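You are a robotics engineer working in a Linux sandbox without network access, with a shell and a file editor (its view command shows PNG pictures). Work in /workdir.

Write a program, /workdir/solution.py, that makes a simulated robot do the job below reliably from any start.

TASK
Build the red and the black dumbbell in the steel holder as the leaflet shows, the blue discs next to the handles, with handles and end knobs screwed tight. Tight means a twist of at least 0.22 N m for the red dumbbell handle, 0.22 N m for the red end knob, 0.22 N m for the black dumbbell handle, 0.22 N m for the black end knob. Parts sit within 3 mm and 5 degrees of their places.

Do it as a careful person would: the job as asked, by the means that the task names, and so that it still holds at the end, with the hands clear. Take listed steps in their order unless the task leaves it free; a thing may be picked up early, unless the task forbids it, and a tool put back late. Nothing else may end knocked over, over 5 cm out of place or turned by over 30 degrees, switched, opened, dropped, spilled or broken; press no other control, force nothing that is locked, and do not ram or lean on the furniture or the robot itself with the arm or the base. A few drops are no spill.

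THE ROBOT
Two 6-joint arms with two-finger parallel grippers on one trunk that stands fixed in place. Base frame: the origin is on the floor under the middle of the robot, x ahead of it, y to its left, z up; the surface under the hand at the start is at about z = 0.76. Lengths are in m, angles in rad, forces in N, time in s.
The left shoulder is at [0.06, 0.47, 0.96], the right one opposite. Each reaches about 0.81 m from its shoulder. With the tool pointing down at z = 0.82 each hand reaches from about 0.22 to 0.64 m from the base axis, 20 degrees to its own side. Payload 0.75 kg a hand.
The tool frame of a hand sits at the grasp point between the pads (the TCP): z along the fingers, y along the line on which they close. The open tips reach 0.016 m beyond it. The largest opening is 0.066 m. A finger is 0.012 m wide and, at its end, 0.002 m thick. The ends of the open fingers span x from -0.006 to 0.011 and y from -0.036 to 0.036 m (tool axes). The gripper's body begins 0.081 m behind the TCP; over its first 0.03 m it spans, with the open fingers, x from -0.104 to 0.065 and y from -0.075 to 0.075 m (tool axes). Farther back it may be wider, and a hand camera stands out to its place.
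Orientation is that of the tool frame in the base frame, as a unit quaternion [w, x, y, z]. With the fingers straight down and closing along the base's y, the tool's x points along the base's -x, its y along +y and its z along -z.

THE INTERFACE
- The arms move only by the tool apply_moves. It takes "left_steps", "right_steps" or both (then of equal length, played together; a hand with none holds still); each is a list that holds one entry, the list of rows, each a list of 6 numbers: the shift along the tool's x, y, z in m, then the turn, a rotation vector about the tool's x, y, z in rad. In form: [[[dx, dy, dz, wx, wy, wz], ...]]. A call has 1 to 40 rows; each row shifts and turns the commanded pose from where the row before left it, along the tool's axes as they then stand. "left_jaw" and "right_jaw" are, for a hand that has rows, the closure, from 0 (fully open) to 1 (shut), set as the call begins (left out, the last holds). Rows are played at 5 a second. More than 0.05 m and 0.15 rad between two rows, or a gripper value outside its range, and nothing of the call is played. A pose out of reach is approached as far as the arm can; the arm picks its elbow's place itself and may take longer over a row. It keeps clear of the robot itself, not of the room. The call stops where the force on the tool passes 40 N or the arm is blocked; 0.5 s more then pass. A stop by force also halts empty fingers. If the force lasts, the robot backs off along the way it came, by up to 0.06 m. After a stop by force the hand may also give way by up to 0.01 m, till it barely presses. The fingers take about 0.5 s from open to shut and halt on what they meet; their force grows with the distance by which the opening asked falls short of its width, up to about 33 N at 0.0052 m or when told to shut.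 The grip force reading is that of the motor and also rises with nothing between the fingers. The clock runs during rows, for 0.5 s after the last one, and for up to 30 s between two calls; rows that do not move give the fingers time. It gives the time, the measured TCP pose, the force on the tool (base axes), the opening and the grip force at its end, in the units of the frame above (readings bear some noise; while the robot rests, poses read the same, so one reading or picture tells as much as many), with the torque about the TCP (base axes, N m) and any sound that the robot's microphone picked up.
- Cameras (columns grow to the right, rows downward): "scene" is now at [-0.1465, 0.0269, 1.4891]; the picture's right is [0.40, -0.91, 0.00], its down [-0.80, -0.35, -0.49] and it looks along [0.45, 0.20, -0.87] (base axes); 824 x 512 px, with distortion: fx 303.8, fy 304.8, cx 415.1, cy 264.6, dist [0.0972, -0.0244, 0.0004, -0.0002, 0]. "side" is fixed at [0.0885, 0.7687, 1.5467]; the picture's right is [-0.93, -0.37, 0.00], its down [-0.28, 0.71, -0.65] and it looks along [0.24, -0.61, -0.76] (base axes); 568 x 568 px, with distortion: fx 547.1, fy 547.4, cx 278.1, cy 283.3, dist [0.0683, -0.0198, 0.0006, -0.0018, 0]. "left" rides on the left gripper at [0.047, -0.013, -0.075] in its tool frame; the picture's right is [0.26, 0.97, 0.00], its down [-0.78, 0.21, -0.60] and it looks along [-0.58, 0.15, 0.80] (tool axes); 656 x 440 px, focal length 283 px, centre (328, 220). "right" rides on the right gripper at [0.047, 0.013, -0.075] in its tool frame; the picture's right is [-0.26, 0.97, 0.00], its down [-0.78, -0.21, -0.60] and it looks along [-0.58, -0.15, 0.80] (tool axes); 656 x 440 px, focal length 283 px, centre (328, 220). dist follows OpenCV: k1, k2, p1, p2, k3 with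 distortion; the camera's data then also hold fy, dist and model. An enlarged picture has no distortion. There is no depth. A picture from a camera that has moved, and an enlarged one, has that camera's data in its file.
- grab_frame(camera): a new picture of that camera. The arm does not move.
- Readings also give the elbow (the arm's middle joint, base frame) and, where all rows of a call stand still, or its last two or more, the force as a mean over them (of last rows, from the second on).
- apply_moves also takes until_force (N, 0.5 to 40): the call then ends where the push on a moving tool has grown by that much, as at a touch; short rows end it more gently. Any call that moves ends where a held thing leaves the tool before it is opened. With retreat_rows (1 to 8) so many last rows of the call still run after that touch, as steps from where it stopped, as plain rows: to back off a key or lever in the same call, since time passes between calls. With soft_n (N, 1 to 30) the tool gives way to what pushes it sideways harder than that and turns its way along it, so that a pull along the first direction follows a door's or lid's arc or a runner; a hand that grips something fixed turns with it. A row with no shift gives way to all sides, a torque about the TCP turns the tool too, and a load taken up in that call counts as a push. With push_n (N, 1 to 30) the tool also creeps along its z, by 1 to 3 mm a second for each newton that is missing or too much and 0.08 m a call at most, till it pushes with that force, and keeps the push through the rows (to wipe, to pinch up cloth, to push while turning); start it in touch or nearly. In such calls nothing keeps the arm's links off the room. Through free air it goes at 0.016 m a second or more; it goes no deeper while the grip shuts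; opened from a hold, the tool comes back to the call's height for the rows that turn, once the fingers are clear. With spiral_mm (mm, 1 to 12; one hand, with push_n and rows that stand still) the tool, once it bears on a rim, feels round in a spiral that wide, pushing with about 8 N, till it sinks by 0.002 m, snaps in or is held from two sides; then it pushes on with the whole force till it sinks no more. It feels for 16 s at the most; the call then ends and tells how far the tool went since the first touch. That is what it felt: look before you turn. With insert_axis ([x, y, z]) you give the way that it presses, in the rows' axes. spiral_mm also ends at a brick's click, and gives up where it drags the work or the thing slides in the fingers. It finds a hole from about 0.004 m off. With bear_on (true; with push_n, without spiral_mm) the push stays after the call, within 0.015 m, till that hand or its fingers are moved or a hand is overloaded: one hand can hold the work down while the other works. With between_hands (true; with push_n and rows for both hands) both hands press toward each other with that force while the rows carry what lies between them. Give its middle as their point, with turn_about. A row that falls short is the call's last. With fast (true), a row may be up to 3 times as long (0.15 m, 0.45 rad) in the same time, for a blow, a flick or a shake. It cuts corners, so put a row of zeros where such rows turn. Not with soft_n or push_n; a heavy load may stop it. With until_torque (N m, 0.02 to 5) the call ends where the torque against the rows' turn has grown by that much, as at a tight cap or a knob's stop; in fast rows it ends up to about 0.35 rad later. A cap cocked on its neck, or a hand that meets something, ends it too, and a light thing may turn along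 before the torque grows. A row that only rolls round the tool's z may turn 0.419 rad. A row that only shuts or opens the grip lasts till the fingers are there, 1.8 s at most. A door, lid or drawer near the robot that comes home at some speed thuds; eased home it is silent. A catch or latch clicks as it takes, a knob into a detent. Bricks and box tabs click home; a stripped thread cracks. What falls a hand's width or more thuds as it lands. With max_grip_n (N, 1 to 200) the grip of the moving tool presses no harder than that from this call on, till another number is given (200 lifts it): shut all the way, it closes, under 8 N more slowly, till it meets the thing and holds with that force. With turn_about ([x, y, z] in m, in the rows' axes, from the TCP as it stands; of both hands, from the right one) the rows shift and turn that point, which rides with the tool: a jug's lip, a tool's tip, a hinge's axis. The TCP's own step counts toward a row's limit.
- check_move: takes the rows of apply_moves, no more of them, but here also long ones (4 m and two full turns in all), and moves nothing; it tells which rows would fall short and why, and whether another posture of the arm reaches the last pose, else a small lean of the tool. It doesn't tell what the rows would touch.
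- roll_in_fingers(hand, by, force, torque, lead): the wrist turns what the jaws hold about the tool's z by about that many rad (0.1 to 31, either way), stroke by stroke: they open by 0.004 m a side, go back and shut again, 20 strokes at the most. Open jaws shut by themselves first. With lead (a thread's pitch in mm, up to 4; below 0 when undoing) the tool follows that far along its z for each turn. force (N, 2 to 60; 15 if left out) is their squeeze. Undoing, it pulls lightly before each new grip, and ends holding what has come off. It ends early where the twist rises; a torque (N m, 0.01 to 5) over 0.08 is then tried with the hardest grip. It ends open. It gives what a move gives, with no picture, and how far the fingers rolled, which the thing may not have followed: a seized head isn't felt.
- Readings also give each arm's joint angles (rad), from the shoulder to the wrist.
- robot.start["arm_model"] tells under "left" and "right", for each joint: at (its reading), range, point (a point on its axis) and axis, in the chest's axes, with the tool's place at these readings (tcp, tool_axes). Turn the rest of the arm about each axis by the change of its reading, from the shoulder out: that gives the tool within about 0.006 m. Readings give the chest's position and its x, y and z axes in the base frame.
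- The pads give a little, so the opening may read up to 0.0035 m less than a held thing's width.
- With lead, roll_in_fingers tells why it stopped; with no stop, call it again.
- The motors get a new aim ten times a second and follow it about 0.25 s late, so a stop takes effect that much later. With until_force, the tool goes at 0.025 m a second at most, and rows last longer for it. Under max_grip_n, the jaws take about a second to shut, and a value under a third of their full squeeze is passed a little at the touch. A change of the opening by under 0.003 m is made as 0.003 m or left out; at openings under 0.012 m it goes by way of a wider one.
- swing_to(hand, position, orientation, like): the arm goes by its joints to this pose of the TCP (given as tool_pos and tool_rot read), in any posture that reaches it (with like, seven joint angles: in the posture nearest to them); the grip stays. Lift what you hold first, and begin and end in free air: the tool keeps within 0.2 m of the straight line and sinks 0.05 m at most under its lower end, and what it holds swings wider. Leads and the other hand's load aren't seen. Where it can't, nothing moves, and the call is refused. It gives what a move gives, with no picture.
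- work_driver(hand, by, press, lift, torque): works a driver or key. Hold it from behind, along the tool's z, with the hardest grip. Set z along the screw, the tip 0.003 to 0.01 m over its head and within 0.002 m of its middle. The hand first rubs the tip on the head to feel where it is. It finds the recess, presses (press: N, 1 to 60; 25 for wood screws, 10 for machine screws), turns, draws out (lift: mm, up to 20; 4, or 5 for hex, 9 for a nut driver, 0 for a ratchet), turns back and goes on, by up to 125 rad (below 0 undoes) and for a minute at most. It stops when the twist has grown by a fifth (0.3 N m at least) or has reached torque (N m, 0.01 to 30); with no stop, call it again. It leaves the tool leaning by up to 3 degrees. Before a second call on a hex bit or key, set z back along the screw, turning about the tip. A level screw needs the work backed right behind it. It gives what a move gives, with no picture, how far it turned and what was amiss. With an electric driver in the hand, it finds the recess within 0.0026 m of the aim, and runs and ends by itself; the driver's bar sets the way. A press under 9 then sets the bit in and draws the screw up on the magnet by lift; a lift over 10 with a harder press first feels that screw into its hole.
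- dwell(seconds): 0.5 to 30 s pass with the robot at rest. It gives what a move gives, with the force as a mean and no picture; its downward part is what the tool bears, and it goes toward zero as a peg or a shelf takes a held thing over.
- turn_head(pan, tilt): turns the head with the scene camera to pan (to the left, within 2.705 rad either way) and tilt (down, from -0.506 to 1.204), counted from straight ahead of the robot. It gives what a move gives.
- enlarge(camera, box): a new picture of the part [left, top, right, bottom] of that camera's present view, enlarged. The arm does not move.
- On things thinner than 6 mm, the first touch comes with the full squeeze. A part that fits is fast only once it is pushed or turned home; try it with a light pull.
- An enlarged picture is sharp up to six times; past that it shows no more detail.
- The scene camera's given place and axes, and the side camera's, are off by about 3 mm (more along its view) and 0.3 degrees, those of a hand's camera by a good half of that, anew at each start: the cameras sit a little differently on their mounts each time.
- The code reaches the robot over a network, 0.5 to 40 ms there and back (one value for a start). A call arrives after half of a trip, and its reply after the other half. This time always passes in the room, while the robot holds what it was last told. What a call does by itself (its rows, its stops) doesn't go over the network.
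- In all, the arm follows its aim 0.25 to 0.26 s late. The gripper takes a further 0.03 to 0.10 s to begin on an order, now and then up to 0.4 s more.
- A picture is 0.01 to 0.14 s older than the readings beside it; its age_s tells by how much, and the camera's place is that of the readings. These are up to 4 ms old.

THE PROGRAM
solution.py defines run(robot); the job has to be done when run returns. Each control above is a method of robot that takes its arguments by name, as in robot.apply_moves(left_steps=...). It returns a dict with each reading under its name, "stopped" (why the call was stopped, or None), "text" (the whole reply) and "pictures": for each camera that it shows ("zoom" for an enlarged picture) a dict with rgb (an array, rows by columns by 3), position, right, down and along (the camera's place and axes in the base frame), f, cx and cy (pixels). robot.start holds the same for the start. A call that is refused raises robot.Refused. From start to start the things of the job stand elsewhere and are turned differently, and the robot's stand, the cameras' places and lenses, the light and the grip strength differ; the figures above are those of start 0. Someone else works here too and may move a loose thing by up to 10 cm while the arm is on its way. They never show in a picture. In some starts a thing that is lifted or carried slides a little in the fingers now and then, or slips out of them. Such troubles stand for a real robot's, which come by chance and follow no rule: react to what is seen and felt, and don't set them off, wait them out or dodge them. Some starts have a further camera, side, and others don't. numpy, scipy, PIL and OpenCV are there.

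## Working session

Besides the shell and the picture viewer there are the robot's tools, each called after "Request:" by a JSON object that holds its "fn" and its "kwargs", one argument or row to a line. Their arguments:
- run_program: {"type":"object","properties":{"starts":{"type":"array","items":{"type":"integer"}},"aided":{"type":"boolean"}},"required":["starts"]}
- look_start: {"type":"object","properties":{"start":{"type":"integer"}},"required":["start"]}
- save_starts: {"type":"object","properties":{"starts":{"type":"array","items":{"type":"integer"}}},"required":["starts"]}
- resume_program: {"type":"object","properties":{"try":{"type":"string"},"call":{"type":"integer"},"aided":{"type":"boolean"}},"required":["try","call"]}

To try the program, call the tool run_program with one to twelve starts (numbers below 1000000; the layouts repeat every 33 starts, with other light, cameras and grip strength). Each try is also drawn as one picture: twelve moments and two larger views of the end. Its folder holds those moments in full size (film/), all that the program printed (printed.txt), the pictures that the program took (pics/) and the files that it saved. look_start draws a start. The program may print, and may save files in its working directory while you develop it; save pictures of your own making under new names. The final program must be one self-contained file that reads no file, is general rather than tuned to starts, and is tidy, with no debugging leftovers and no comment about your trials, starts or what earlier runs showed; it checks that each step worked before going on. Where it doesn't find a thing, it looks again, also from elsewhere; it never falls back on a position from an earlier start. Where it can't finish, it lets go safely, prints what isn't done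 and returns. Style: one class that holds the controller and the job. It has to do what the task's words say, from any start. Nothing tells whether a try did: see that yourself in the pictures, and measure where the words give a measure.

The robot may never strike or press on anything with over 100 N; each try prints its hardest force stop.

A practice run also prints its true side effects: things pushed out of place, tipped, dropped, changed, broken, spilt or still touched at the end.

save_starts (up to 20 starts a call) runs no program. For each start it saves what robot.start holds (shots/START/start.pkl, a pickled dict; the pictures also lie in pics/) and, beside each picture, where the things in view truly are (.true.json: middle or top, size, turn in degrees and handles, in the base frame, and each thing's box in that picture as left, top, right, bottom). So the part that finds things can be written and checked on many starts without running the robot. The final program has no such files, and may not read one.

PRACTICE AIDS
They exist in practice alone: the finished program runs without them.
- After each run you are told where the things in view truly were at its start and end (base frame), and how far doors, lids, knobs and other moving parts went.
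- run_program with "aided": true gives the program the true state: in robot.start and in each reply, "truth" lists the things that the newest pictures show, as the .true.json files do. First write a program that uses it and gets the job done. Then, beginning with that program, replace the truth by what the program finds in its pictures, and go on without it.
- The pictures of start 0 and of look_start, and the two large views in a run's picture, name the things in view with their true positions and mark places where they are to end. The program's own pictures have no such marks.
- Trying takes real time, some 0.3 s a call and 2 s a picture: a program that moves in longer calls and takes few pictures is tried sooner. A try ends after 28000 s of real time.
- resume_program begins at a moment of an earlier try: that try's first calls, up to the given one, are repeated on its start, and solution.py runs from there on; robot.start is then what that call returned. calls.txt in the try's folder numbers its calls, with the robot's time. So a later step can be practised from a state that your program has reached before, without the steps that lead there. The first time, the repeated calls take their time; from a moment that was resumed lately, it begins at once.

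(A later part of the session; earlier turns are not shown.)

```bash
cd /workdir; sed -n 520,980p dev/main.py
```

```text
        """A hand camera's view in the tool's frame."""
        fit, mount = arm.fit if fit is None else fit, np.mean(arm.mounts, 0) if mount is None else mount
        return Record(**{**vars(view), 'pos': mount[:, 3] + fit[12:15], 'axes': rot(fit[15:18]) @ mount[:, :3]})

    def in_room(self, arm, view, fit=None):
        """A hand camera's view in the base frame."""
        view, (pos, frame) = self.on_tool(arm, view, fit, view.mount), self.pose(arm, view.q, fit)
        view.pos, view.axes = pos + frame @ view.pos, frame @ view.axes
        return view

    def close_up(self, arm, point, size):
        """An enlarged picture by the hand's camera, `size` metres wide, round a point."""
        camera = self.in_room(arm, Record(**vars(arm.camera), q=self.joints(arm)))
        width = camera.f * size / max((point - camera.pos) @ camera.axes[:, 2], 0.05)
        return self.look(arm.name, project(camera, point), max(width, 110))

    def hide(self, view, points, layer=None):
        """Blanks the part of a picture that a convex thing covers."""
        cv2.fillConvexPoly(view.clear if layer is None else layer, cv2.convexHull(project(view, points).astype(np.int32)), 0.0)

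    def hide_fingers(self, view, gap):
        finger = np.vstack([corners((-0.002, 0, 0.016), (0.008, 0.003, 0.016)), corners((-0.012, 0, -0.04), (0.027, 0.025, -0.04))])
        for side in (-1, 1):
            self.hide(view, (finger + [0, gap / 2, 0]) * [1, side, 1])

    def hide_column(self, view, pos, frame, radius, low, high):
        self.hide(view, lathe([(radius, low), (radius, high)], 16) @ frame.T + pos)

    def search(self, view, shape, colour, places, frames):
        """Scores a shape that rests at many places: its colour should fill its outline and stop there.

        Gives (score, origin, frame) for the best poses that differ."""
        mask, rows = view.masks[colour], [np.zeros(13)]
        blurred, angles = cv2.blur(mask, (9, 9)), np.arange(16) * np.pi / 8
        for frame in frames:
            points = shape.body[::3 if len(shape.body) > 24 else 1] @ frame.T
            origins = places + resting(shape, frame)
            origins = origins[sample(blurred, project(view, origins + points.mean(0))[None])[0] > 0.25]
            if len(origins) == 0:
                continue
            pixels = project(view, origins[:, None] + points)
            extreme = (pixels @ np.array([np.cos(angles), np.sin(angles)])).argmax(1)
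            vertices = np.take_along_axis(pixels, extreme[..., None], 1)
            sides = np.roll(vertices, -1, 1) - vertices
            lengths = norm(sides, axis=2) + 1e-9
            margin = 0.005 * view.f / norm(origins - view.pos, axis=1)[:, None, None]
            outward = sides[..., ::-1] * [1, -1] / lengths[..., None] * margin
            score = 0
            for share in (1 / 6, 1 / 2, 5 / 6):
                rim = vertices + sides * share
                score = score + (sample(mask, rim - outward * 0.6) + sample(mask, rim - outward * 1.6)
                                 - sample(mask, rim + outward * 0.6) - sample(mask, rim + outward * 1.6)) / 6
            rows.append(np.c_[(score * lengths).sum(1) / lengths.sum(1), origins, np.tile(frame.ravel(), (len(origins), 1))])
        rows, peaks = np.vstack(rows), []
        while rows[:, 0].max() > 0.25 and len(peaks) < 10:
            best = rows[rows[:, 0].argmax()].copy()
            peaks.append((best[0], best[1:4], best[4:].reshape(3, 3)))
            rows[np.hypot(norm(rows[:, 1:4] - best[1:4], axis=1), 0.1 * norm(rows[:, 6::3] - best[6::3], axis=1)) < 0.03, 0] = 0
        return peaks

    def edges(self, view, pixels, normals, reach, colour):
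        """Seeks the edge along each normal; with a colour, only where that colour ends."""
        steps = np.arange(-np.ceil(reach) - 3, np.ceil(reach) + 3.1, 0.5)
        lines = pixels[:, None] + normals[:, None] * steps[:, None]
        profile = sample(view.image, lines)
        if colour not in (None, 'black'):
            profile -= profile.mean(2, keepdims=True)
        strength = norm(profile[:, 7:-5] - profile[:, 5:-7], axis=2)
        valid = strength > 3
        if colour:
            inside = sample(view.masks[colour], lines)
            valid &= inside[:, 1:-11] - inside[:, 11:-1] > (0.3 if colour == 'black' else 0.5)
        best, row = np.clip((strength * valid).argmax(1), 1, strength.shape[1] - 2), np.arange(len(pixels))
        before, peak, after = strength[row, best - 1], strength[row, best], strength[row, best + 1]
        offset = steps[6:-6][best] + np.clip((before - after) / (before - 2 * peak + after - 1e-6) / 4, -0.5, 0.5)
        visible = (sample(view.clear, lines) > 0.5).all(1)
        return pixels + normals * offset[:, None], valid[row, best] & visible, visible

    def contour(self, view, shape, points, pos, frame, count):
        """Evenly spread points on a ring or on a body's outline, with their outward normals in the picture.

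        Those that the shape itself hides are left out."""
        pixels = project(view, points @ frame.T + pos)
        is_ring = np.ptp(points[:, 2]) == 0
        first = np.arange(len(points)) if is_ring else cv2.convexHull(pixels.astype(np.float32), returnPoints=False)[:, 0]
        second = np.roll(first, -1)
        sides = pixels[second] - pixels[first]
        lengths = norm(sides, axis=1) + 1e-9
        normals = sides[:, ::-1] * [1, -1] / lengths[:, None]
        normals *= np.sign(((pixels[first] - pixels.mean(0)) * normals).sum(1))[:, None]
        ends = np.cumsum(lengths)
        marks = (np.arange(count) + 0.5) / count * ends[-1]
        side = np.searchsorted(ends, marks)
        share = ((ends[side] - marks) / lengths[side])[:, None]
        points, normals = points[first[side]] * share + points[second[side]] * (1 - share), normals[side]
        if not shape.solid:
            return points, normals
        sight = (view.pos - pos) @ frame - points
        rays = points[:, None] + sight[:, None] / norm(sight, axis=1)[:, None, None] * np.linspace(0.03, 0.44, 60)[:, None] ** 2
        radii, heights = np.transpose(shape.solid)
        seen = (norm(rays[..., :2], axis=2) > np.interp(rays[..., 2], heights, radii, 0, 0) - 0.0003).all(1)
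        return points[seen], normals[seen]

    def curves(self, shape, colour, fine):
        """The edges of a shape to look for: points, how many samples, and the colour inside.

        Without a colour every edge counts; with one, the rings join in once the fit is fine."""
        further = shape.rings + shape.details if colour is None else shape.rings if fine else []
        return [(shape.body, 96, colour)] * (shape.body is not None) + [(points, 72 if np.ptp(points[:, 2]) else 36, None) for points in further]

    def track(self, view, shape, colour, pos, frame, spread, reach, pivot=0.0):
        """Fits a shape to the edges within `reach` of it. `spread` tells how far it may shift, and turn
        about the point on its axis at the height `pivot`.

        The support of the result is the share of its visible edges that are found in the picture."""
        pivot, change = UP * pivot, np.zeros(6)
        scale = view.f / max(((pos + frame @ pivot) - view.pos) @ view.axes[:, 2], 0.03)

        def moved(change):
            turned = rot(change[3:] * spread[3:]) @ frame
            return pos + frame @ pivot + change[:3] * spread[:3] - turned @ pivot, turned

        def misses(change):
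            place, turned = moved(change)
            return ((project(view, points @ turned.T + place) - pixels) * normals).sum(1)

        for distance in (reach, reach * 0.6, reach * 0.3, 0.001, 0.0005) if colour else (reach, reach * 0.6):
            (place, turned), matches, in_sight = moved(change), [(np.zeros((0, 3)), np.zeros((0, 2)), np.zeros((0, 2)))], 0
            for curve, count, inside in self.curves(shape, colour, distance <= 0.001):
                points, normals = self.contour(view, shape, curve, place, turned, count)
                if len(points) == 0:
                    continue
                pixels, good, visible = self.edges(view, project(view, points @ turned.T + place), normals,
                                                   max(distance * scale, 1.5), inside)
                matches.append((points[good], pixels[good], normals[good]))
                in_sight += visible.sum()
            points, pixels, normals = (np.vstack(column) for column in zip(*matches))
            if len(points) < 16:
                return Record(pos=pos, frame=frame, support=0.0)
            softness = max(0.6, distance * scale / 6)
            change = least_squares(lambda c: np.r_[np.arcsinh(misses(c) / softness), c], change, loss='soft_l1', max_nfev=15).x
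        close = abs(misses(change)) < max(1.0, (0.0003 if colour else 0.00015) * scale)
        place, turned = moved(change)
        return Record(pos=place, frame=turned, support=close.sum() / max(in_sight, 40),
                      points=points[close], pixels=pixels[close], normals=normals[close])

    def sweep(self, view, shape, pos, frame, shifts, turns, blur, spread, pivot=0.0):
        """Tries all these shifts and turns of a shape against the edges of a close-up, and refines the best.

        The score of the result tells how well the picture's edges run along the shape's, from 0 to 1;
        its evidence grows with every edge that is there and falls with every one that is not."""
        sigma = max(blur * view.f / ((pos - view.pos) @ view.axes[:, 2]), 0.8)
        smooth = cv2.GaussianBlur(view.image, (0, 0), sigma)
        right, down = (cv2.Sobel(smooth, cv2.CV_32F, *order) * sigma / 8 for order in ((1, 0), (0, 1)))
        weight = view.clear / ((right ** 2 + down ** 2).sum(2) + 3)
        grain = np.dstack([(right ** 2 - down ** 2).sum(2) * weight, 2 * (right * down).sum(2) * weight, view.clear])

        def tally(pos, frame, shifts):
            found = [self.contour(view, shape, curve, pos, frame, count) for curve, count, _ in self.curves(shape, None, True)]
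            points, (x, y) = np.vstack([points for points, _ in found]), np.vstack([normals for _, normals in found]).T
            values = sample(grain, project(view, points @ frame.T + pos + shifts[:, None]))
            return values[..., 0] @ (x * x - y * y) + values[..., 1] @ (2 * x * y), np.maximum(values[..., 2].sum(1), 0.4 * len(x))

        best = (-np.inf, pos, frame)
        for turn in turns:
            turned = rot(turn) @ frame
            place = pos + (frame - turned)[:, 2] * pivot
            found, sought = tally(place, turned, shifts)
            merit = found - 0.2 * sought
            best = max(best, (merit.max(), place + shifts[merit.argmax()], turned), key=lambda tried: tried[0])
        fit = self.track(view, shape, None, best[1], best[2], spread, 2 * blur, pivot)
        found, sought = np.ravel(tally(fit.pos, fit.frame, np.zeros((1, 3))))
        fit.score, fit.evidence = found / sought, found - 0.4 * sought
        return fit

    # ---------------------------------------------------------------- survey and calibration

    def overview(self, attempt=0):
        """The head camera's picture of the work, with both arms out of the way."""
        for arm in self.arms.values():
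            self.park(arm)
        middle = np.array([0.42, self.holder.pos[1] if self.holder else 0.04, TABLE])
        self.reply = self.robot.turn_head(pan=0.8 * middle[1] + 0.15 * np.sin(2 * attempt), tilt=0.9)
        view = self.new_view(self.robot.grab_frame(camera='scene')['pictures']['scene'])
        return self.look('scene', project(view, middle), view.f * (1.4 + 0.15 * attempt))

    def table_grid(self, z, step, depth=0.2):
        return [0.425, 0.05, z] + lattice((depth, step), (0.65, step), (0, 1))

    def spot_holder(self, view):
        frames = [rot(UP * yaw) for yaw in np.radians(np.arange(0, 180, 7.5))]
        fits = [self.track(view, HOLDER, 'steel', place, frame, np.array([0.01, 0.01, 0, 0, 0, 0.1]), 0.008)
                for _, place, frame in self.search(view, HOLDER, 'steel', self.table_grid(TABLE, 0.007), frames)[:5]]
        return max((fit for fit in fits if fit.support > 0.45), key=lambda fit: fit.support, default=None)

    def spot_bare_table(self, view):
        """Places on the table with nothing but wood around them."""
        places = self.table_grid(TABLE, 0.025)
        wood = sample(view.masks['wood'], project(view, places[:, None] + lathe([(r, 0) for r in (0.01, 0.025, 0.04, 0.05)], 24)))
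        return list(places[wood.mean(1) > 0.98])

    def spot(self, view, kind, colour, places, frames=(np.eye(3),), spread=STANDING):
        """All that looks like a part of this kind and colour, the likeliest first."""
        shape, found = KINDS[kind], []
        for score, place, frame in self.search(view, shape, colour, places, frames):
            away = (place - view.pos) * [1, 1, 0] / norm((place - view.pos)[:2])
            fits = [self.track(view, shape, colour, place + away * shift, frame @ rot(UP * spin), spread, 0.005, shape.shoulder / 2)
                    for spin in ((0, np.pi / 6) if kind in ('end', 'knob') else (0,))
                    for shift in ((-0.007, 0, 0.007, 0.014) if kind == 'handle' else (0,))]
            fit = max(fits, key=lambda fit: fit.support)
            fit.score = (score + 3 * fit.support) / 4
            if fit.score > 0.5:
                found.append(fit)
        return sorted(found, key=lambda fit: -fit.score)

    def rod_contrast(self, view, pos):
        """How much stands out over a hexagon: an end has a rod there, a knob has nothing."""
        across = np.cross(UP, pos - view.pos)
        points = pos + UP * np.linspace(0.03, 0.085, 20)[:, None, None] + np.linspace(-0.008, 0.008, 13)[:, None] * across / norm(across)
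        return abs(np.diff(sample(view.image, project(view, points)), axis=1)).mean()

    def identify(self, view):
        """Names the eighteen parts in an overview; gives nothing unless all are seen."""
        parts, middles, grid = [], {}, self.table_grid(TRAY, 0.0041)

        def add(kind, colour, owner, fit):
            name = f'{kind} disc of the {owner} dumbbell' if kind in DISCS else f'{colour} {kind}'
            parts.append(Record(name=name, kind=kind, shape=KINDS[kind], colour=colour, owner=owner, pos=fit.pos,
                                frame=fit.frame, slot=fit.pos, lost=False, mounted=False))

        discs = {colour: self.spot(view, colour, colour, grid)[:4] for colour in DISCS}
        if any(len(fits) < 4 for fits in discs.values()):
            return []
        for colour in self.towers:
            handles, hexagons = ([fit for fit in self.spot(view, kind, colour, grid)
                                  if min(norm(fit.pos - disc.pos) for fits in discs.values() for disc in fits) < 0.2]
                                 for kind in ('handle', 'knob'))
            if len(handles) < 1 or len(hexagons) < 2:
                return []
            knob, end = sorted(hexagons[:2], key=lambda fit: self.rod_contrast(view, fit.pos))
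            for kind, fit in (('end', end), ('handle', handles[0]), ('knob', knob)):
                add(kind, colour, colour, fit)
            middles[colour] = (end.pos + handles[0].pos + knob.pos) / 3
        for colour, fits in discs.items():
            fits.sort(key=lambda fit: fit.pos @ (middles['black'] - middles['red']))
            for owner, fit in zip(('red', 'red', 'black', 'black'), fits):
                add(colour, colour, owner, fit)
        return parts

    def survey(self):
        for attempt in range(4):
            view = self.overview(attempt)
            self.holder = self.spot_holder(view)
            self.parts = self.identify(view) if self.holder else []
            if self.parts:
                self.bare_table = self.spot_bare_table(view)
                return
        raise RuntimeError('the holder and the eighteen parts were not all found')

    def review(self):
        """Looks the table over again. It follows the holder, and notes which loose parts have left their places."""
        for attempt in range(3):
            view = self.overview(attempt)
            self.bare_table, found = self.spot_bare_table(view), self.spot_holder(view)
            if found:
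                break
        if found and norm(found.pos - self.holder.pos) > 0.008:
            if found.frame[:, 0] @ self.holder.frame[:, 0] < 0:
                found.frame = found.frame @ rot(UP * np.pi)
            turn = found.frame @ self.holder.frame.T
            for part in (part for part in self.parts if part.mounted):
                part.pos, part.frame = found.pos + turn @ (part.pos - self.holder.pos), turn @ part.frame
            self.holder = found
        for part in self.parts:
            if not (part.mounted or part.lost) and tilt_of(part.frame) < 0.1:
                places = part.pos + lattice((0.008, 0.004), (0.008, 0.004), (0, 1))
                part.lost = not any(norm(fit.pos - part.pos) < 0.012 for fit in self.spot(view, part.kind, part.colour, places))

    def sight_discs(self, arm, view, discs):
        """Finds the discs in a hand camera's picture, which may point some degrees off."""
        view, blobs = self.in_room(arm, view), []
        for colour in DISCS:
            _, _, stats, centres = cv2.connectedComponentsWithStats(view.masks[colour].astype(np.uint8))
            blobs += [(colour, centre) for stat, centre in zip(stats[1:], centres[1:]) if 200 < stat[4] < 9000]
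        discs = [disc for disc in discs if (disc.pos - view.pos) @ view.axes[:, 2] > 0.08]
        pairs = [(disc, centre, centre - project(view, disc.pos + UP * disc.shape.height / 2))
                 for disc in discs for colour, centre in blobs if colour == disc.colour]
        pairs = [pair for pair in pairs if norm(pair[2]) < 65]
        groups = [[other for other in pairs if norm(other[2] - pair[2]) < 16] for pair in pairs]
        group = max(groups, key=len, default=[])

        def shifted(change):
            return Record(**{**vars(view), 'pos': view.pos + change[:3] * 0.006, 'axes': rot(change[3:] * 0.05) @ view.axes})

        if len(group) >= 3:
            points = np.array([disc.pos + UP * disc.shape.height / 2 for disc, _, _ in group])
            centres = np.array([centre for _, centre, _ in group])
            view = shifted(least_squares(lambda c: np.r_[(project(shifted(c), points) - centres).ravel() / 2, c],
                                         np.zeros(6), loss='soft_l1').x)
        fits = [(disc, self.track(view, disc.shape, disc.colour, disc.pos, np.eye(3), np.array([0.005, 0.005, 0.004, 0, 0, 0]), 0.007))
                for disc in discs if sample(view.clear, project(view, disc.pos)[None, None]).item() > 0.5]
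        return [(disc, fit) for disc, fit in fits if fit.support > 0.7 and len(fit.points) > 50]

    def sight_fingertips(self, arm, view):
        """The inner edges of the fingertips in a picture; they tell where the camera sits on the tool."""
        seen, matches = self.on_tool(arm, view), []
        seen.clear = np.ones_like(seen.clear)
        for side in (-1, 1):
            points = np.array([[x, side * (view.gap / 2 - 0.0002), 0.016] for x in np.linspace(0, 0.006, 5)])
            pixels = project(seen, points)
            along = (pixels[-1] - pixels[0]) / norm(pixels[-1] - pixels[0])
            normals = np.tile(side * along[::-1] * [1, -1], (len(points), 1))
            pixels, good, _ = self.edges(seen, pixels, normals, 12, 'black')
            good &= sample(view.masks['black'], (pixels + normals * np.arange(4, 16)[:, None, None])).max(0) < 0.3
            matches.append((points[good], pixels[good], normals[good]))
        return [np.vstack(column) for column in zip(*matches)]

    def adjust(self, arm, sightings, discs):
        """Fits the arm's errors to all the edges that its camera has seen; gives the usual miss in pixels.

        The discs' places, and how far each colour's outline seems shrunk, are fitted along with them."""
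        index = {id(disc): i for i, disc in enumerate(discs)}

        def misses(x):
            fit, shrinks, shifts = x[:18] * FIT_SPREAD, 0.4 + 0.3 * x[18:21], x[21:].reshape(-1, 2) * 0.002
            rows = []
            for view, seen, (points, pixels, normals) in sightings:
                rows.append(((project(self.on_tool(arm, view, fit), points) - pixels) * normals).sum(1))
                view = self.in_room(arm, view, fit)
                for disc, match in seen:
                    at = match.points[::4] + disc.pos + np.r_[shifts[index[id(disc)]], 0]
                    rows.append(((project(view, at) - match.pixels[::4]) * match.normals[::4]).sum(1)
                                - shrinks[DISCS.index(disc.colour)])
            return np.r_[np.concatenate(rows) / 0.5, x]

        start = np.r_[arm.fit / FIT_SPREAD, np.zeros(3 + 2 * len(discs))]
        result = least_squares(misses, start, loss='soft_l1', max_nfev=25)
        arm.fit = result.x[:18] * FIT_SPREAD
        return np.median(abs(result.fun)) * 0.5

    def calibrate(self, arm):
        """Looks at the discs from several postures and learns where the tool truly is."""
        discs = [part for part in self.parts if part.kind in DISCS]
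        own = np.mean(sorted((disc.pos for disc in discs), key=lambda p: norm(p - arm.shoulder))[:6], axis=0)
        shared = min((disc.pos for disc in discs), key=lambda p: max(norm(p - a.shoulder) for a in self.arms.values()))
        stations = [(own, 0.36, 0, 0), (own, 0.38, 1.7, 0.2), (own, 0.35, -1.9, -0.2), ((own + shared) / 2, 0.38, -1.5, 0),
                    (shared, 0.25, -2.6, 0), (shared, 0.22, -0.9, 0), (shared, 0.33, 0.3, 0.3), ((own + shared) / 2, 0.37, 1.6, 0),
                    (own, 0.35, 2.7, 0), (own - [0.04, 0, 0], 0.22, 2.0, 0)]
        sightings, arm.fit = [], np.zeros(18)
        for place, distance, roll, lean in stations:
            self.station(arm, place, distance, roll, lean)
            view = self.look(arm.name)
            sightings.append((view, self.sight_discs(arm, view, discs), self.sight_fingertips(arm, view)))
            if len(sightings) in (1, 3):
                self.adjust(arm, sightings, discs)
        self.adjust(arm, sightings, discs)
        sightings = [(view, self.sight_discs(arm, view, discs), tips) for view, _, tips in sightings]
        if self.adjust(arm, sightings, discs) > 0.5 or sum(len(seen) > 0 for _, seen, _ in sightings) < 5:
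            raise RuntimeError(f'the {arm.name} arm could not be calibrated')

    # ---------------------------------------------------------------- planning

    def socket(self, tower):
        """The middle of the floor of a dumbbell's socket."""
        return np.r_[(self.holder.pos + self.holder.frame[:, 0] * tower.side * SOCKET_OFFSET)[:2], SOCKET_FLOOR]

    def seat(self, tower):
        """Where a dumbbell's next part comes to lie, and how far its rod stands out over that."""
        seat, rise = self.socket(tower), SOCKET_RIM - SOCKET_FLOOR
        for part in tower.parts:
            seat, rise = np.r_[part.pos[:2], seat[2] + part.shape.shoulder], max(rise, part.shape.height) - part.shape.shoulder
        return seat, rise

    def nearest_arm(self, place):
        return min(self.arms.values(), key=lambda arm: norm(place - arm.shoulder))

    def grip_yaws(self, part):
        """The tool's yaws at which the fingers meet a knob's flats."""
        return heading(part.frame[:, 1]) + HEXAGON if part.kind == 'knob' else None

    def around(self, place):
        """The obstacles but for those in the pile at a place."""
        return self.obstacles([part for part in self.parts if norm((part.pos - place)[:2]) < 0.02])

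    def plan(self, arm, part, start, goal, rise):
        """The best way for an arm to pick a part up at one place and to bring it down on another."""
        pinch, ends = UP * part.shape.grip[0], (self.around(start), self.around(goal))
        ways = [(self.posture(arm, start + pinch, 0.03, lean, ends[0], self.grip_yaws(part)),
                 self.posture(arm, goal + pinch, rise + 0.012, lean, ends[1])) for lean in LEANS]
        grip, drop = min(ways, key=lambda way: way[0].cost + way[1].cost)
        grip.cost += drop.cost
        return grip

    def level_places(self, part, pedestals):
        """Where a part can stand: on the bare table, on a tray between two slots, or on top of a resting disc."""
        places = self.bare_table + [(one.slot + two.slot) / 2 for one, two in combinations(self.parts, 2)
                                    if norm(one.slot - two.slot) < 0.1]
        places += [other.pos + UP * other.shape.height for other in self.parts
                   if pedestals and other.kind in DISCS and other is not part and not other.mounted and not other.lost
                   and tilt_of(other.frame) < 0.03 and other.shape.radius > part.shape.radius - 0.003]
        rows = self.obstacles([part])
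        return [place for place in places if (norm(rows[:, :2] - place[:2], axis=1) - rows[:, 3])[rows[:, 2] > place[2] + 0.003].min()
                > part.shape.radius + 0.003]

    def route(self, part, tower):
        """The plan for the first leg of a part's way, and the place of the relay if it takes both arms."""
        seat, rise = self.seat(tower)
        direct = min((self.plan(arm, part, part.pos, seat, rise) for arm in self.arms.values()), key=lambda way: way.cost)
        options = [(direct.cost, direct, None)]
        for place in self.level_places(part, pedestals=True) if direct.cost > 2 else []:
            if all(norm((place - arm.shoulder)[:2]) < 0.62 for arm in self.arms.values()) and norm(place - part.pos) > 0.03:
                builder = self.nearest_arm(seat)
                onward = self.plan(builder, part, place, seat, rise).cost + 1.5
                for feeder in self.arms.values() if onward < direct.cost else []:
                    first = self.plan(feeder, part, part.pos, place, 0.01)
                    options.append((first.cost + onward, first, place))
        return min(options, key=lambda option: option[0])[1:]

    def choose(self, tower, kind):
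        """Of two like discs, the one clear of the handles comes first, and the one that both arms reach last."""
        def rank(part):
            crowded = any(other.kind == 'handle' and 0 < norm(other.pos - part.pos) < 0.1 for other in self.parts)
            return crowded, -max(norm(part.pos - arm.shoulder) for arm in self.arms.values())

        return min((part for part in self.parts if part.kind == kind and part.owner == tower.colour and not part.mounted), key=rank)

    # ---------------------------------------------------------------- finding a part

    def hover(self, arm, part, pinch, frame):
        """Brings the open hand over a part, where the camera sees it between the fingers."""
        point = part.pos + part.frame[:, 2] * pinch
        top = part.pos[2] + part.frame[2, 2] * part.shape.height
        aside = frame[:, 0] * [1, 1, 0] * (0.03 if top > point[2] + 0.03 and part.kind == 'handle' else 0.005)
        self.travel(arm, np.r_[point[:2], max(top + 0.035, point[2] + 0.055)] + aside, frame)

    def refine(self, view, shape, guess, depth, turns):
        """Fits all the edges of a part near a guess: `depth` along the line of sight, and with these turns."""
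        sight = guess.pos + guess.frame[:, 2] * shape.shoulder / 2 - view.pos
        side = 0.003 if len(turns) < 20 else 0.001
        shifts = lattice((side, 0.0005), (side, 0.0005), (depth, 0.0015)) @ [[1, 0, 0], [0, 1, 0], sight / sight[2]]
        return self.sweep(view, shape, guess.pos, guess.frame, shifts, turns, 0.0003,
                          np.r_[0.002, 0.002, 0.002, abs(turns).max(0)], shape.shoulder / 2)

    def locate(self, arm, part):
        """Corrects a resting part's place by the hand's camera; tells whether it is there."""
        shape, fallen = part.shape, tilt_of(part.frame) > 0.1
        view = self.close_up(arm, part.pos + part.frame[:, 2] * shape.shoulder * 0.6, 0.14 + shape.shoulder)
        if part.kind == 'end' and part.mounted:
            shape, guesses = Record(**{**vars(shape), 'body': None, 'details': shape.details[2:]}), [part]
        else:
            places = part.pos - resting(shape, part.frame) + lattice((0.024, 0.003), (0.024, 0.003), (0, 1))
            guesses = self.spot(view, part.kind, part.colour, places, [part.frame], FALLEN / 2 if fallen else RAISED)
        part.lost = True
        for guess in guesses[:1]:
            if part.mounted and part.kind in DISCS:
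                self.hide_column(view, guess.pos, guess.frame, 0.008, shape.shoulder, 0.07)
            sway = (0.015, 0.015) if part.kind == 'handle' else (0, 1)
            spin = (0.06, 0.03) if part.kind in ('end', 'knob') else (0, 1)
            turns = lattice(*[(0.03, 0.03)] * 3) if fallen else lattice(sway, sway, spin)
            fit = self.refine(view, shape, guess, 0.0045 if part.mounted else 0.009, turns)
            if fit.score > 0.45:
```

```bash
cd /workdir; sed -n 980,1447p dev/main.py
```

```text
            if fit.score > 0.45:
                part.pos, part.frame, part.lost = fit.pos, fit.frame, False
        return not part.lost

    def strays(self, view, part, places, frames):
        """What looks like a lost part in a picture, upright or in these attitudes, apart from the parts that are known."""
        for other in self.parts:
            if other.colour == part.colour and not other.lost:
                self.hide(view, (other.shape.body * [1.1, 1.1, 1]) @ other.frame.T + other.pos, view.masks[part.colour])
        view.masks[part.colour] *= view.clear
        return (self.spot(view, part.kind, part.colour, places, spread=RAISED),
                self.spot(view, part.kind, part.colour, places, frames, FALLEN))

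    def inspect(self, part, place, roll, lean=0.0):
        """Looks closely at a place for a lost part in any attitude; tells whether it is there."""
        arm, shape = self.nearest_arm(place), part.shape
        self.use(arm)
        self.station(arm, place, 0.2 + 0.6 * shape.shoulder, roll, lean)
        view = self.close_up(arm, place, 0.2 + shape.shoulder)
        places = np.r_[place[:2], TRAY + 0.008] + lattice((0.044, 0.004), (0.044, 0.004), (0.01, 0.01))
        upright, fallen = self.strays(view, part, places, ATTITUDES)
        guesses = [(guess, lattice((0, 1), (0, 1), (0.05, 0.05))) for guess in upright[:2]]
        guesses += [(guess, lattice(*[(0.05, 0.05)] * 3)) for guess in fallen[:5]]
        fits = []
        for guess, turns in guesses:
            flipped = Record(pos=guess.pos + guess.frame[:, 2] * shape.shoulder, frame=guess.frame * [1, -1, -1])
            for way in [max(guess, flipped, key=lambda way: way.frame[2, 2])] if part.kind in DISCS else [guess, flipped]:
                fit = self.refine(view, shape, way, 0.018, turns)
                fit.evidence *= 1.1 if len(turns) < 9 else 1
                if (shape.hull @ fit.frame.T + fit.pos)[:, 2].min() > TABLE - 0.004:
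                    fits.append(fit)
        best = max(fits, key=lambda fit: fit.evidence, default=None)
        if best and best.score > 0.55 and (part.kind in DISCS or all(
                fit.evidence < best.evidence - 6 for fit in fits if fit.frame[:, 2] @ best.frame[:, 2] < 0)):
            part.pos, part.frame, part.lost = best.pos, best.frame, False
        return not part.lost

    def seek(self, part):
        """Finds a lost part: where it was last, then by the head's camera, then by the hands' from above."""
        last = np.r_[part.pos[:2], TRAY + 0.01]
        if self.inspect(part, last, 0):
            return
        outlooks = [None, last, None, *(self.holder.pos + [x, y, 0] for x in (0.1, -0.08) for y in (0.12, -0.12))]
        for attempt, outlook in enumerate(outlooks):
            if outlook is None:
                view = self.overview(attempt)
            else:
                self.use(self.nearest_arm(outlook))
                self.station(self.nearest_arm(outlook), outlook, 0.4, 0)
                view = self.look(self.nearest_arm(outlook).name)
            seen = []
            for fit in sorted(sum(self.strays(view, part, self.table_grid(TRAY, 0.006, 0.3), ATTITUDES[:15]), []), key=lambda fit: -fit.score):
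                place = fit.pos + fit.frame[:, 2] * part.shape.shoulder / 2
                if 0.18 < norm(place - self.nearest_arm(place).shoulder) < 0.75 and all(norm(place - other) > 0.03 for other in seen):
                    seen.append(place)
            if any(self.inspect(part, place, roll) for place in seen[:3] for roll in (attempt % 3 - 1.0, 2.4)):
                return
        raise RuntimeError(f'the {part.name} is nowhere to be seen')

    # ---------------------------------------------------------------- handling

    def pick(self, way, part, grip, force=200):
        """Grips a part at a height on its axis, and lifts it clear."""
        arm, (pinch, width), frame = way.arm, grip, tool_frame(way.yaw, way.lean)
        if way.room < -0.012:
            raise RuntimeError(f'there is no room to grip the {part.name}')
        self.use(arm)
        for _ in range(3):
            expected = part.pos
            self.hover(arm, part, pinch, frame)
            if not self.locate(arm, part):
                raise RuntimeError(f'the {part.name} is not where it was expected')
            if norm(part.pos - expected) < 0.008:
                break
        tilt = tilt_of(part.frame)
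        if np.sin(tilt) > 0.3:
            frame = tool_frame(way.yaw + wrap(heading(part.frame[:, 2]) - way.yaw, np.pi), way.lean)
        elif part.kind == 'knob':
            frame = tool_frame(way.yaw + wrap(self.grip_yaws(part)[0] - way.yaw, np.pi / 3), way.lean)
        pos = part.pos + part.frame[:, 2] * pinch - frame @ PINCH
        above = pos + UP * max(part.shape.shoulder - pinch + 0.012, 0.008)
        self.glide(arm, np.r_[pos[:2], self.pose(arm)[0][2]], frame)
        self.glide(arm, above + UP * 0.012, frame)
        self.align(arm, above, frame, 0.0008)
        self.sink(arm, pos[2], 0.002, 0.002)
        pos, frame = self.pose(arm)
        self.shut_hand(arm, force)
        if not -0.0045 < self.gap(arm) - width < (0.008 if part.kind == 'knob' and tilt > 0.1 else 0.002):
            self.felt += [[*(pos + frame @ [0, side * 0.035, 0.016]), 0.002] for side in (-1, 1)]
            raise RuntimeError(f'the {arm.name} hand did not get hold of the {part.name}')
        arm.held, self.felt = self.hold_of(arm, part, pinch), []
        self.plumb(arm, pos[2] + 0.035 + pinch * np.sin(tilt))
        self.settle(arm)

    def hold_of(self, arm, part, pinch):
        """How a part sits in the tool's frame, once the fingers have centred and squared it."""
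        pos, frame = self.pose(arm)
        point, frame = frame.T @ (part.pos + part.frame[:, 2] * pinch - pos) * [1, 0, 1], frame.T @ part.frame
        axis = np.clip(frame[:, 2], [-1, -0.01, -1], [1, 0.01, 1])
        frame = rot(turn_between(frame[:, 2], axis / norm(axis))) @ frame
        if part.kind == 'knob' and self.gap(arm) < HEX_FLATS + 0.002:
            frame = frame @ rot(UP * wrap(heading(frame[1]), np.pi / 3))
        return Record(part=part, pinch=pinch, gap=self.gap(arm), pos=point - frame[:, 2] * pinch, frame=frame)

    def check_hold(self, arm, swing=0.0):
        """Measures how the part sits in the fingers. It may have slid, or swung by up to `swing` about them."""
        held, shape = arm.held, arm.held.part.shape
        pos, frame = self.pose(arm)
        middle = held.pos + held.frame[:, 2] * shape.shoulder / 2
        view = self.on_tool(arm, self.close_up(arm, pos + frame @ middle, 0.09 + 0.4 * shape.shoulder + 2 * swing * held.pinch))
        sight = (middle - view.pos) * [1, 0, 1] / (middle - view.pos)[2]
        spin, step = 0.06 if held.part.kind == 'end' else 0, 0.04 if held.pinch < 0.02 else 0.02
        for scope in (1, 3):
            shifts = lattice((0.002 * scope, 0.0005), (0.0005, 0.0005), (0.004 * scope, 0.001)) @ [[1, 0, 0], [0, 1, 0], sight]
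            turns = [rotvec(rot([0, angle, 0]) @ rot(held.frame[:, 2] * twist))
                     for angle, twist in lattice((2 * step * scope + swing, step), (spin, 0.03))]
            fit = self.sweep(view, shape, held.pos, held.frame, shifts, turns, 0.0003,
                             np.array([0.002, 0.0005, 0.002, 0.01, 0.05, spin]), held.pinch)
            if fit.score > 0.55:
                held.pos, held.frame = fit.pos, fit.frame
                return

    def held_lean(self, arm):
        """The tool's lean at which the held part stands upright, or as nearly as the wrist allows."""
        return np.clip(np.arctan2(-arm.held.frame[0, 2], -arm.held.frame[2, 2]), -MOST_LEAN, MOST_LEAN)

    def upright(self, arm, yaw):
        """The tool's axes, near this yaw, at which the held part stands upright."""
        frame = tool_frame(yaw, self.held_lean(arm))
        rest = turn_between(frame @ arm.held.frame[:, 2], UP)
        return rot(rest) @ frame if norm(rest) < 0.15 else frame

    def carrying_posture(self, arm, place, rise, yaws=None):
        return self.posture(arm, place + UP * arm.held.pinch, rise, self.held_lean(arm), self.around(place), yaws)

    def lower(self, arm, foot, frame, depth, slack, tolerance):
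        """Brings the held part's origin to a point and sinks it; tells whether it went that deep, but for `slack`."""
        pos = foot - frame @ arm.held.pos
        self.glide(arm, pos + UP * 0.012, frame, 0.008)
        self.align(arm, pos, frame, tolerance)
        return self.sink(arm, pos[2] - depth, slack)

    def release(self, arm):
        """Lets the support take the held part's weight, opens, and rises clear of it."""
        held, loaded = arm.held, self.sag(arm, arm.anchor)
        self.command(arm, [arm.aim - loaded * share for share in (0.3, 0.6, 0.9, 0.9)])
        (pos, frame), part, arm.held = self.pose(arm), held.part, None
        part.pos, part.frame = pos + frame @ held.pos, rot(turn_between(frame @ held.frame[:, 2], UP)) @ frame @ held.frame
        self.open_hand(arm)
        self.withdraw(arm, part)

    def withdraw(self, arm, part):
        self.plumb(arm, max(part.pos[2] + part.shape.height + 0.035, self.pose(arm)[0][2] + 0.01), 0.006)
        self.settle(arm)

    def set_down(self, arm, place=None, shun=None):
        """Stands the held part on a place, or on the handiest free one, which may have to lie away from a point."""
        part = arm.held.part
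        self.check_hold(arm)
        if place is None:
            here = self.pose(arm)[0]
            places = [place for place in self.level_places(part, pedestals=False) if shun is None or norm(place - shun) > 0.17]
            place = min(sorted(places, key=lambda place: norm(place - here))[:80], default=part.slot,
                        key=lambda place: self.carrying_posture(arm, place, 0.03).cost + 3 * norm(place - here))
        yaw = self.carrying_posture(arm, place, 0.03).yaw
        frame = self.upright(arm, yaw)
        self.travel(arm, place + resting(part.shape, frame @ arm.held.frame) + UP * 0.035 - frame @ arm.held.pos, frame)
        self.check_hold(arm)
        frame = self.upright(arm, yaw)
        self.lower(arm, place + resting(part.shape, frame @ arm.held.frame) + UP * 0.012, frame, 0.013, 0.0025, 0.0015)
        self.release(arm)
        part.pos[2] = place[2]

    def righting_way(self, part, ignore=()):
        """The best way to grip a part that lies or leans, for turning it upright."""
        axis, tilt, obstacles, ways = part.frame[:, 2], tilt_of(part.frame), self.obstacles([part, *ignore]), []
        upside_down = tilt > np.pi - 0.3
        for arm, grip, side, lean in product(self.arms.values(), part.shape.righting_grips, (-1, 1), np.linspace(0, MOST_LEAN, 6)):
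            way = self.posture(arm, part.pos + axis * grip[0], 0.035 + grip[0] * np.sin(tilt), side * lean, obstacles,
                               self.grip_yaws(part) if upside_down else [heading(-side * axis)])
            short = max(min(tilt, np.pi / 2) - lean - MOST_LEAN, 0)
            way.grip, way.cost = grip, way.cost + 0.5 * part.shape.righting_grips.index(grip) + (20 * short if grip[0] < 0.02 else 0)
            ways.append(way)
        return min(ways, key=lambda way: way.cost + 5 * (way.room < 0))

    def make_room(self, part, way):
        """Moves the loose part aside that most hampers a way to grip; tells whether there was one."""
        loose = [other for other in self.parts if other is not part and not (other.mounted or other.lost)
                 and tilt_of(other.frame) < 0.1 and norm(other.pos - part.pos) < 0.15 + part.shape.shoulder]
        room, other = max(((self.righting_way(part, [other]).room, other) for other in loose), key=lambda pair: pair[0], default=(-1, None))
        if room < way.room + 0.004:
            return False
        way = min((self.posture(arm, other.pos + UP * other.shape.grip[0], 0.03, lean, self.around(other.pos), self.grip_yaws(other))
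                   for arm, lean in product(self.arms.values(), LEANS)), key=lambda way: way.cost)
        self.pick(way, other, other.shape.grip)
        self.set_down(way.arm, shun=part.pos + part.frame[:, 2] * part.shape.shoulder)
        return True

    def stand_up(self, part):
        """Picks up a part that lies or leans, turns it upright as far as the wrist goes, and sets it down.

        A long part is held lightly near its top at first, so that it swings down by its own weight.
        Which side of a lying knob has the hole shows only in a look along its axis."""
        if part.kind == 'knob' and abs(part.frame[2, 2]) < 0.5:
            roll, part.lost = wrap(heading(part.frame[:, 2]) - self.bearing(self.nearest_arm(part.pos), part.pos), np.pi), True
            self.inspect(part, part.pos, roll, 0.4)
        way = self.righting_way(part)
        if way.room < 0.003 and self.make_room(part, way):
            return
        arm, pinch = way.arm, way.grip[0]
        self.pick(way, part, way.grip, 10 if pinch > 0.02 else 200)
        if pinch > 0.02:
            self.shut_hand(arm)
            held = arm.held
            swing = turn_between(held.frame[:, 2], UP @ self.pose(arm)[1]) / 2
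            frame = rot(swing) @ held.frame
            held.pos, held.frame = held.pos + (held.frame - frame)[:, 2] * pinch, frame
            self.check_hold(arm, norm(swing))
        self.set_down(arm)
        part.lost = True

    # ---------------------------------------------------------------- fitting

    def lookout(self, arm, frame, drop, room):
        """The place beside the held part, `drop` under it, round which the camera has `room` in clear view."""
        held, shape = arm.held, arm.held.part.shape
        view = self.on_tool(arm, arm.camera)
        view.clear = np.ones(view.size, np.float32)
        self.hide_fingers(view, self.gap(arm))
        self.hide_column(view, held.pos, held.frame, shape.radius, 0, shape.shoulder)
        view.clear[[0, -1]] = view.clear[:, [0, -1]] = 0
        offsets = lattice((0.09, 0.003), (0.09, 0.003), (0, 1)) - UP * drop
        points = held.pos + offsets @ frame
        free = sample(cv2.distanceTransform(view.clear.astype(np.uint8), cv2.DIST_L2, 5), project(view, points)[None])[0]
        depth = (points - view.pos) @ view.axes[:, 2]
        free *= depth ** 2 / norm(points - view.pos, axis=1) / view.f
        return offsets[(np.minimum(free, room) - 0.1 * norm(offsets, axis=1)).argmax()]

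    def find_tip(self, arm, expected):
        """The middle of a rod's top, from a close-up."""
        view = self.close_up(arm, expected, 0.04)
        fit = self.sweep(view, ROD_TIP, expected, np.eye(3), lattice((0.012, 0.0003), (0.012, 0.0003), (0, 1)), np.zeros((1, 3)),
                         0.0002, np.array([0.001, 0.001, 0, 0, 0, 0]))
        return fit.pos if fit.score > 0.4 else None

    def sight_tip(self, arm, tip, frame):
        """Holds the part beside and above a rod, and finds the rod's top next to it."""
        for attempt in range(4):
            self.travel(arm, tip - self.lookout(arm, frame, 0.02 + 0.007 * attempt, 0.016) - frame @ arm.held.pos, frame)
            found = self.find_tip(arm, tip)
            if found is not None:
                if norm(found - tip) < 0.006:
                    return found
                tip = found
        raise RuntimeError('the top of the rod is not where it was')

    def thread(self, arm, tower):
        """Lowers the held disc, handle or knob over the dumbbell's rod. After a miss it aims a little aside."""
        part, (seat, rise) = arm.held.part, self.seat(tower)
        tip = seat + UP * rise
        self.check_hold(arm)
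        yaw = self.carrying_posture(arm, seat, rise + 0.012).yaw
        for offset in ((0, 0), (0, 0), (1, 0), (-1, 0), (0, 1), (0, -1), (0, 0)):
            tip = self.sight_tip(arm, tip, self.upright(arm, yaw))
            self.check_hold(arm)
            frame, slack = self.upright(arm, yaw), 0.006 if part.kind == 'knob' else 0.0035
            if self.lower(arm, tip + UP * 0.004 + rot(UP * yaw) @ [*offset, 0] * 0.001, frame, 0.012, slack, 0.0005):
                break
            self.plumb(arm, (tip - frame @ arm.held.pos)[2] + 0.02)
            self.settle(arm)
        else:
            raise RuntimeError(f'the {part.name} does not go on the rod')
        if part.kind in DISCS:
            self.slide_down(arm, seat[2] - (frame @ arm.held.pos)[2] - 0.001)
        self.release(arm)

    def slide_down(self, arm, height):
        """Takes a disc down its rod in stages. Where it wedges, the hand eases off, and leaves the rest to its weight."""
        start = self.pose(arm, arm.anchor)[0][2]
        for stage in np.linspace(start, height, int((start - height) / 0.012) + 2)[1:]:
            lag = self.plumb(arm, stage)
            if lag > 0.01:
                return self.plumb(arm, stage + lag - 0.003)

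    def socket_end(self, arm, tower):
        """Sets the held end into its socket, flats to flats."""
        held = arm.held

        def fitting_frame():
            yaw = heading(self.holder.frame[:, 0]) - heading(self.upright(arm, 0) @ held.frame[:, 0])
            return self.upright(arm, self.carrying_posture(arm, self.socket(tower), 0.03, yaw + HEXAGON).yaw)

        self.check_hold(arm)
        for _ in range(5):
            frame, seat = fitting_frame(), self.socket(tower)
            self.travel(arm, seat - self.lookout(arm, frame, 0.075, 0.04) - frame @ held.pos, frame)
            self.locate_holder(arm)
            if norm(self.socket(tower) - seat) > 0.01:
                continue
            self.check_hold(arm)
            frame, seat = fitting_frame(), self.socket(tower)
            self.travel(arm, seat + UP * 0.05 - frame @ held.pos, frame)
            if self.lower(arm, np.r_[seat[:2], SOCKET_RIM + 0.005], frame, SOCKET_RIM - SOCKET_FLOOR + 0.007, 0.0055, 0.0007):
                return self.release(arm)
            self.plumb(arm, (seat - frame @ held.pos)[2] + 0.04)
            self.settle(arm)
        raise RuntimeError(f'the {held.part.name} does not go into its socket')

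    def locate_holder(self, arm):
        view = self.look(arm.name)
        held, (pos, frame) = arm.held, self.pose(arm)
        self.hide_column(view, pos + frame @ held.pos, frame @ held.frame, 0.026, 0, held.part.shape.shoulder)
        fit = self.track(view, HOLDER, 'steel', self.holder.pos, self.holder.frame, np.array([0.005, 0.005, 0.001, 0, 0, 0.05]), 0.006)
        if fit.support > 0.4:
            self.holder = fit
        else:
            self.review()

    def screw(self, arm, part, seat):
        """Turns a handle or knob that rests on its thread, stroke by stroke, till it stops.

        A slow stroke from a fresh grip then gives it its twist. A far dumbbell is reached with the hand
        leaning, and in shorter strokes."""
        (pinch, width), obstacles = part.shape.turning_grip, self.around(part.pos)
        bearing, height = self.bearing(arm, part.pos), part.pos[2]

        def effort(way):
            half, lean = way
            frames = np.array([tool_frame(bearing + roll, lean) for roll in np.linspace(-half, half, 13)])
            return self.strain(arm, part.pos + UP * pinch, 0.012, frames, obstacles)[0].max() + 1 / half + 2 * abs(lean)

        def pose_at(roll, turned=0.0):
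            frame = tool_frame(bearing + roll, lean)
            foot = np.r_[part.pos[:2], max(height - THREAD_PITCH * turned / (2 * np.pi), seat[2] - 0.001)]
            return foot + UP * pinch - frame @ (PINCH * UP), frame

        half, lean = min(product(HEXAGON[1:] / 2, LEANS), key=effort)
        roll = self.grip_yaws(part)[0] - bearing if part.kind == 'knob' else half
        pos, frame = pose_at(0)
        self.glide(arm, np.r_[pos[:2], self.pose(arm)[0][2]], frame)
        self.glide(arm, pos + UP * 0.012, frame)
        at, resists = 0.0, False
        while height > seat[2] - 0.004:
            start = half + 0.1 - (half + 0.1 - roll) % (np.pi / 3)
            self.follow(arm, map(pose_at, np.linspace(at, start, int(abs(start - at) / 0.13) + 2)))
            self.align(arm, *pose_at(start), 0.0008)
            self.shut_hand(arm)
            if not -0.0045 < self.gap(arm) - width < 0.003:
                raise RuntimeError(f'the {arm.name} hand did not get hold of the {part.name}')
            stroke, pace = (0.5, 0.02) if resists else (start + half, 0.12 if height - seat[2] > 0.0025 else 0.07)
            turns = np.linspace(0, stroke, int(stroke / pace) + 2)[1:]
            stopped = self.follow(arm, (pose_at(start - turn, turn) for turn in turns), until_torque=TIGHT if resists else 0.2)
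            at = roll = wrap(yaw_and_tilt(self.pose(arm)[1])[0] - bearing)
            self.open_hand(arm)
            if stopped and resists:
                return self.withdraw(arm, part)
            height, resists = height - THREAD_PITCH * (start - roll) / (2 * np.pi), bool(stopped)
        raise RuntimeError(f'the {part.name} does not get tight')

    # ---------------------------------------------------------------- the job

    def use(self, arm):
        for other in self.arms.values():
            if other is not arm:
                self.park(other)

    def fetch(self, part, tower):
        """Gets a part into a hand that reaches its dumbbell, by way of the other hand if need be."""
        for other in self.parts:
            if other.lost and other is not part:
                with suppress(RuntimeError):
                    self.seek(other)
        for _ in range(10):
            if part.lost:
                self.seek(part)
            if tilt_of(part.frame) > 0.1:
                self.stand_up(part)
                continue
            way, place = self.route(part, tower)
            self.pick(way, part, part.shape.grip)
            if place is None:
                return way.arm
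            self.set_down(way.arm, place)
        raise RuntimeError(f'the {part.name} cannot be brought to the holder')

    def confirm(self, arm, part, seat, heights):
        """Looks whether a part is on its dumbbell, at about one of these heights over its seat; gives the true one."""
        frame, slack = self.pose(arm)[1], 0.007 if part.kind == 'end' else 0.0035
        inward = -np.sign(wrap(yaw_and_tilt(frame)[0] - self.bearing(arm, seat)))
        for roll, height in product((0, 0.7 * inward), heights):
            part.pos, part.mounted = seat + UP * height, True
            part.frame = self.holder.frame if part.kind == 'end' else np.eye(3)
            self.hover(arm, part, part.shape.grip[0], rot(UP * roll) @ frame)
            if self.locate(arm, part) and norm((part.pos - seat)[:2]) < 0.006 and -slack < part.pos[2] - seat[2] < max(heights) + slack:
                return part.pos[2] - seat[2]
        part.mounted, part.lost = False, True

    def mount(self, part, tower):
        """Brings a part to its seat and makes it fast, going on from wherever an earlier attempt left it."""
        seat = self.seat(tower)[0]
        arm, thread = self.nearest_arm(seat), THREADS.get(part.kind, 0)
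        if part.mounted or part.lost and norm((part.pos - seat)[:2]) < 0.02:
            self.use(arm)
            self.confirm(arm, part, seat, np.unique([thread, thread / 2, 0]))
        if not part.mounted:
            arm = self.fetch(part, tower)
            (self.socket_end if part.kind == 'end' else self.thread)(arm, tower)
            seat = self.seat(tower)[0]
            if self.confirm(arm, part, seat, [thread]) is None:
                raise RuntimeError(f'the {part.name} is not on its seat')
        if thread:
            self.screw(arm, part, seat)
            height = self.confirm(arm, part, seat, [0, thread / 2, thread])
            if height is None or height > 0.0025:
                raise RuntimeError(f'the {part.name} stopped short of its seat')
        tower.parts.append(part)

    def let_go(self):
        """Sets down whatever the hands hold, and takes them out of the way."""
        for arm in sorted(self.arms.values(), key=lambda arm: arm.parked):
            if not arm.parked:
                self.settle(arm)
            if arm.held:
                self.set_down(arm)
            elif self.gap(arm) < 0.06:
                self.open_hand(arm)
            self.park(arm)

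    def persist(self, step, *arguments):
        """Does a step; when it goes wrong, clears the hands, looks again and repeats it."""
        for attempt in range(ATTEMPTS):
            try:
                if attempt:
                    self.let_go()
                    if self.parts:
                        self.review()
                return step(*arguments)
            except RuntimeError as trouble:
                print(f'Trouble: {trouble}.')
                if attempt == ATTEMPTS - 1:
                    raise

    def prepare(self):
        self.survey()
        for arm in self.arms.values():
            self.persist(self.calibrate, arm)
            self.park(arm)
        side = 1 if self.holder.frame[1, 0] > 0 else -1
        self.towers['red'].side, self.towers['black'].side = side, -side

    def build(self):
        try:
            self.prepare()
            for kind in LEAFLET:
                for tower in self.towers.values():
                    self.persist(self.mount, self.choose(tower, kind), tower)
            print('Both dumbbells are built, with handles and knobs tight.')
        except (RuntimeError, self.robot.Refused) as trouble:
            print(f'Giving up: {trouble}.')
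            for tower in self.towers.values():
                print(f'Not done on the {tower.colour} dumbbell:', ', '.join(LEAFLET[len(tower.parts):]) or 'nothing')
        for _ in range(3):
            with suppress(RuntimeError, self.robot.Refused):
                return self.let_go()


def run(robot):
    DumbbellBuilder(robot).build()
```

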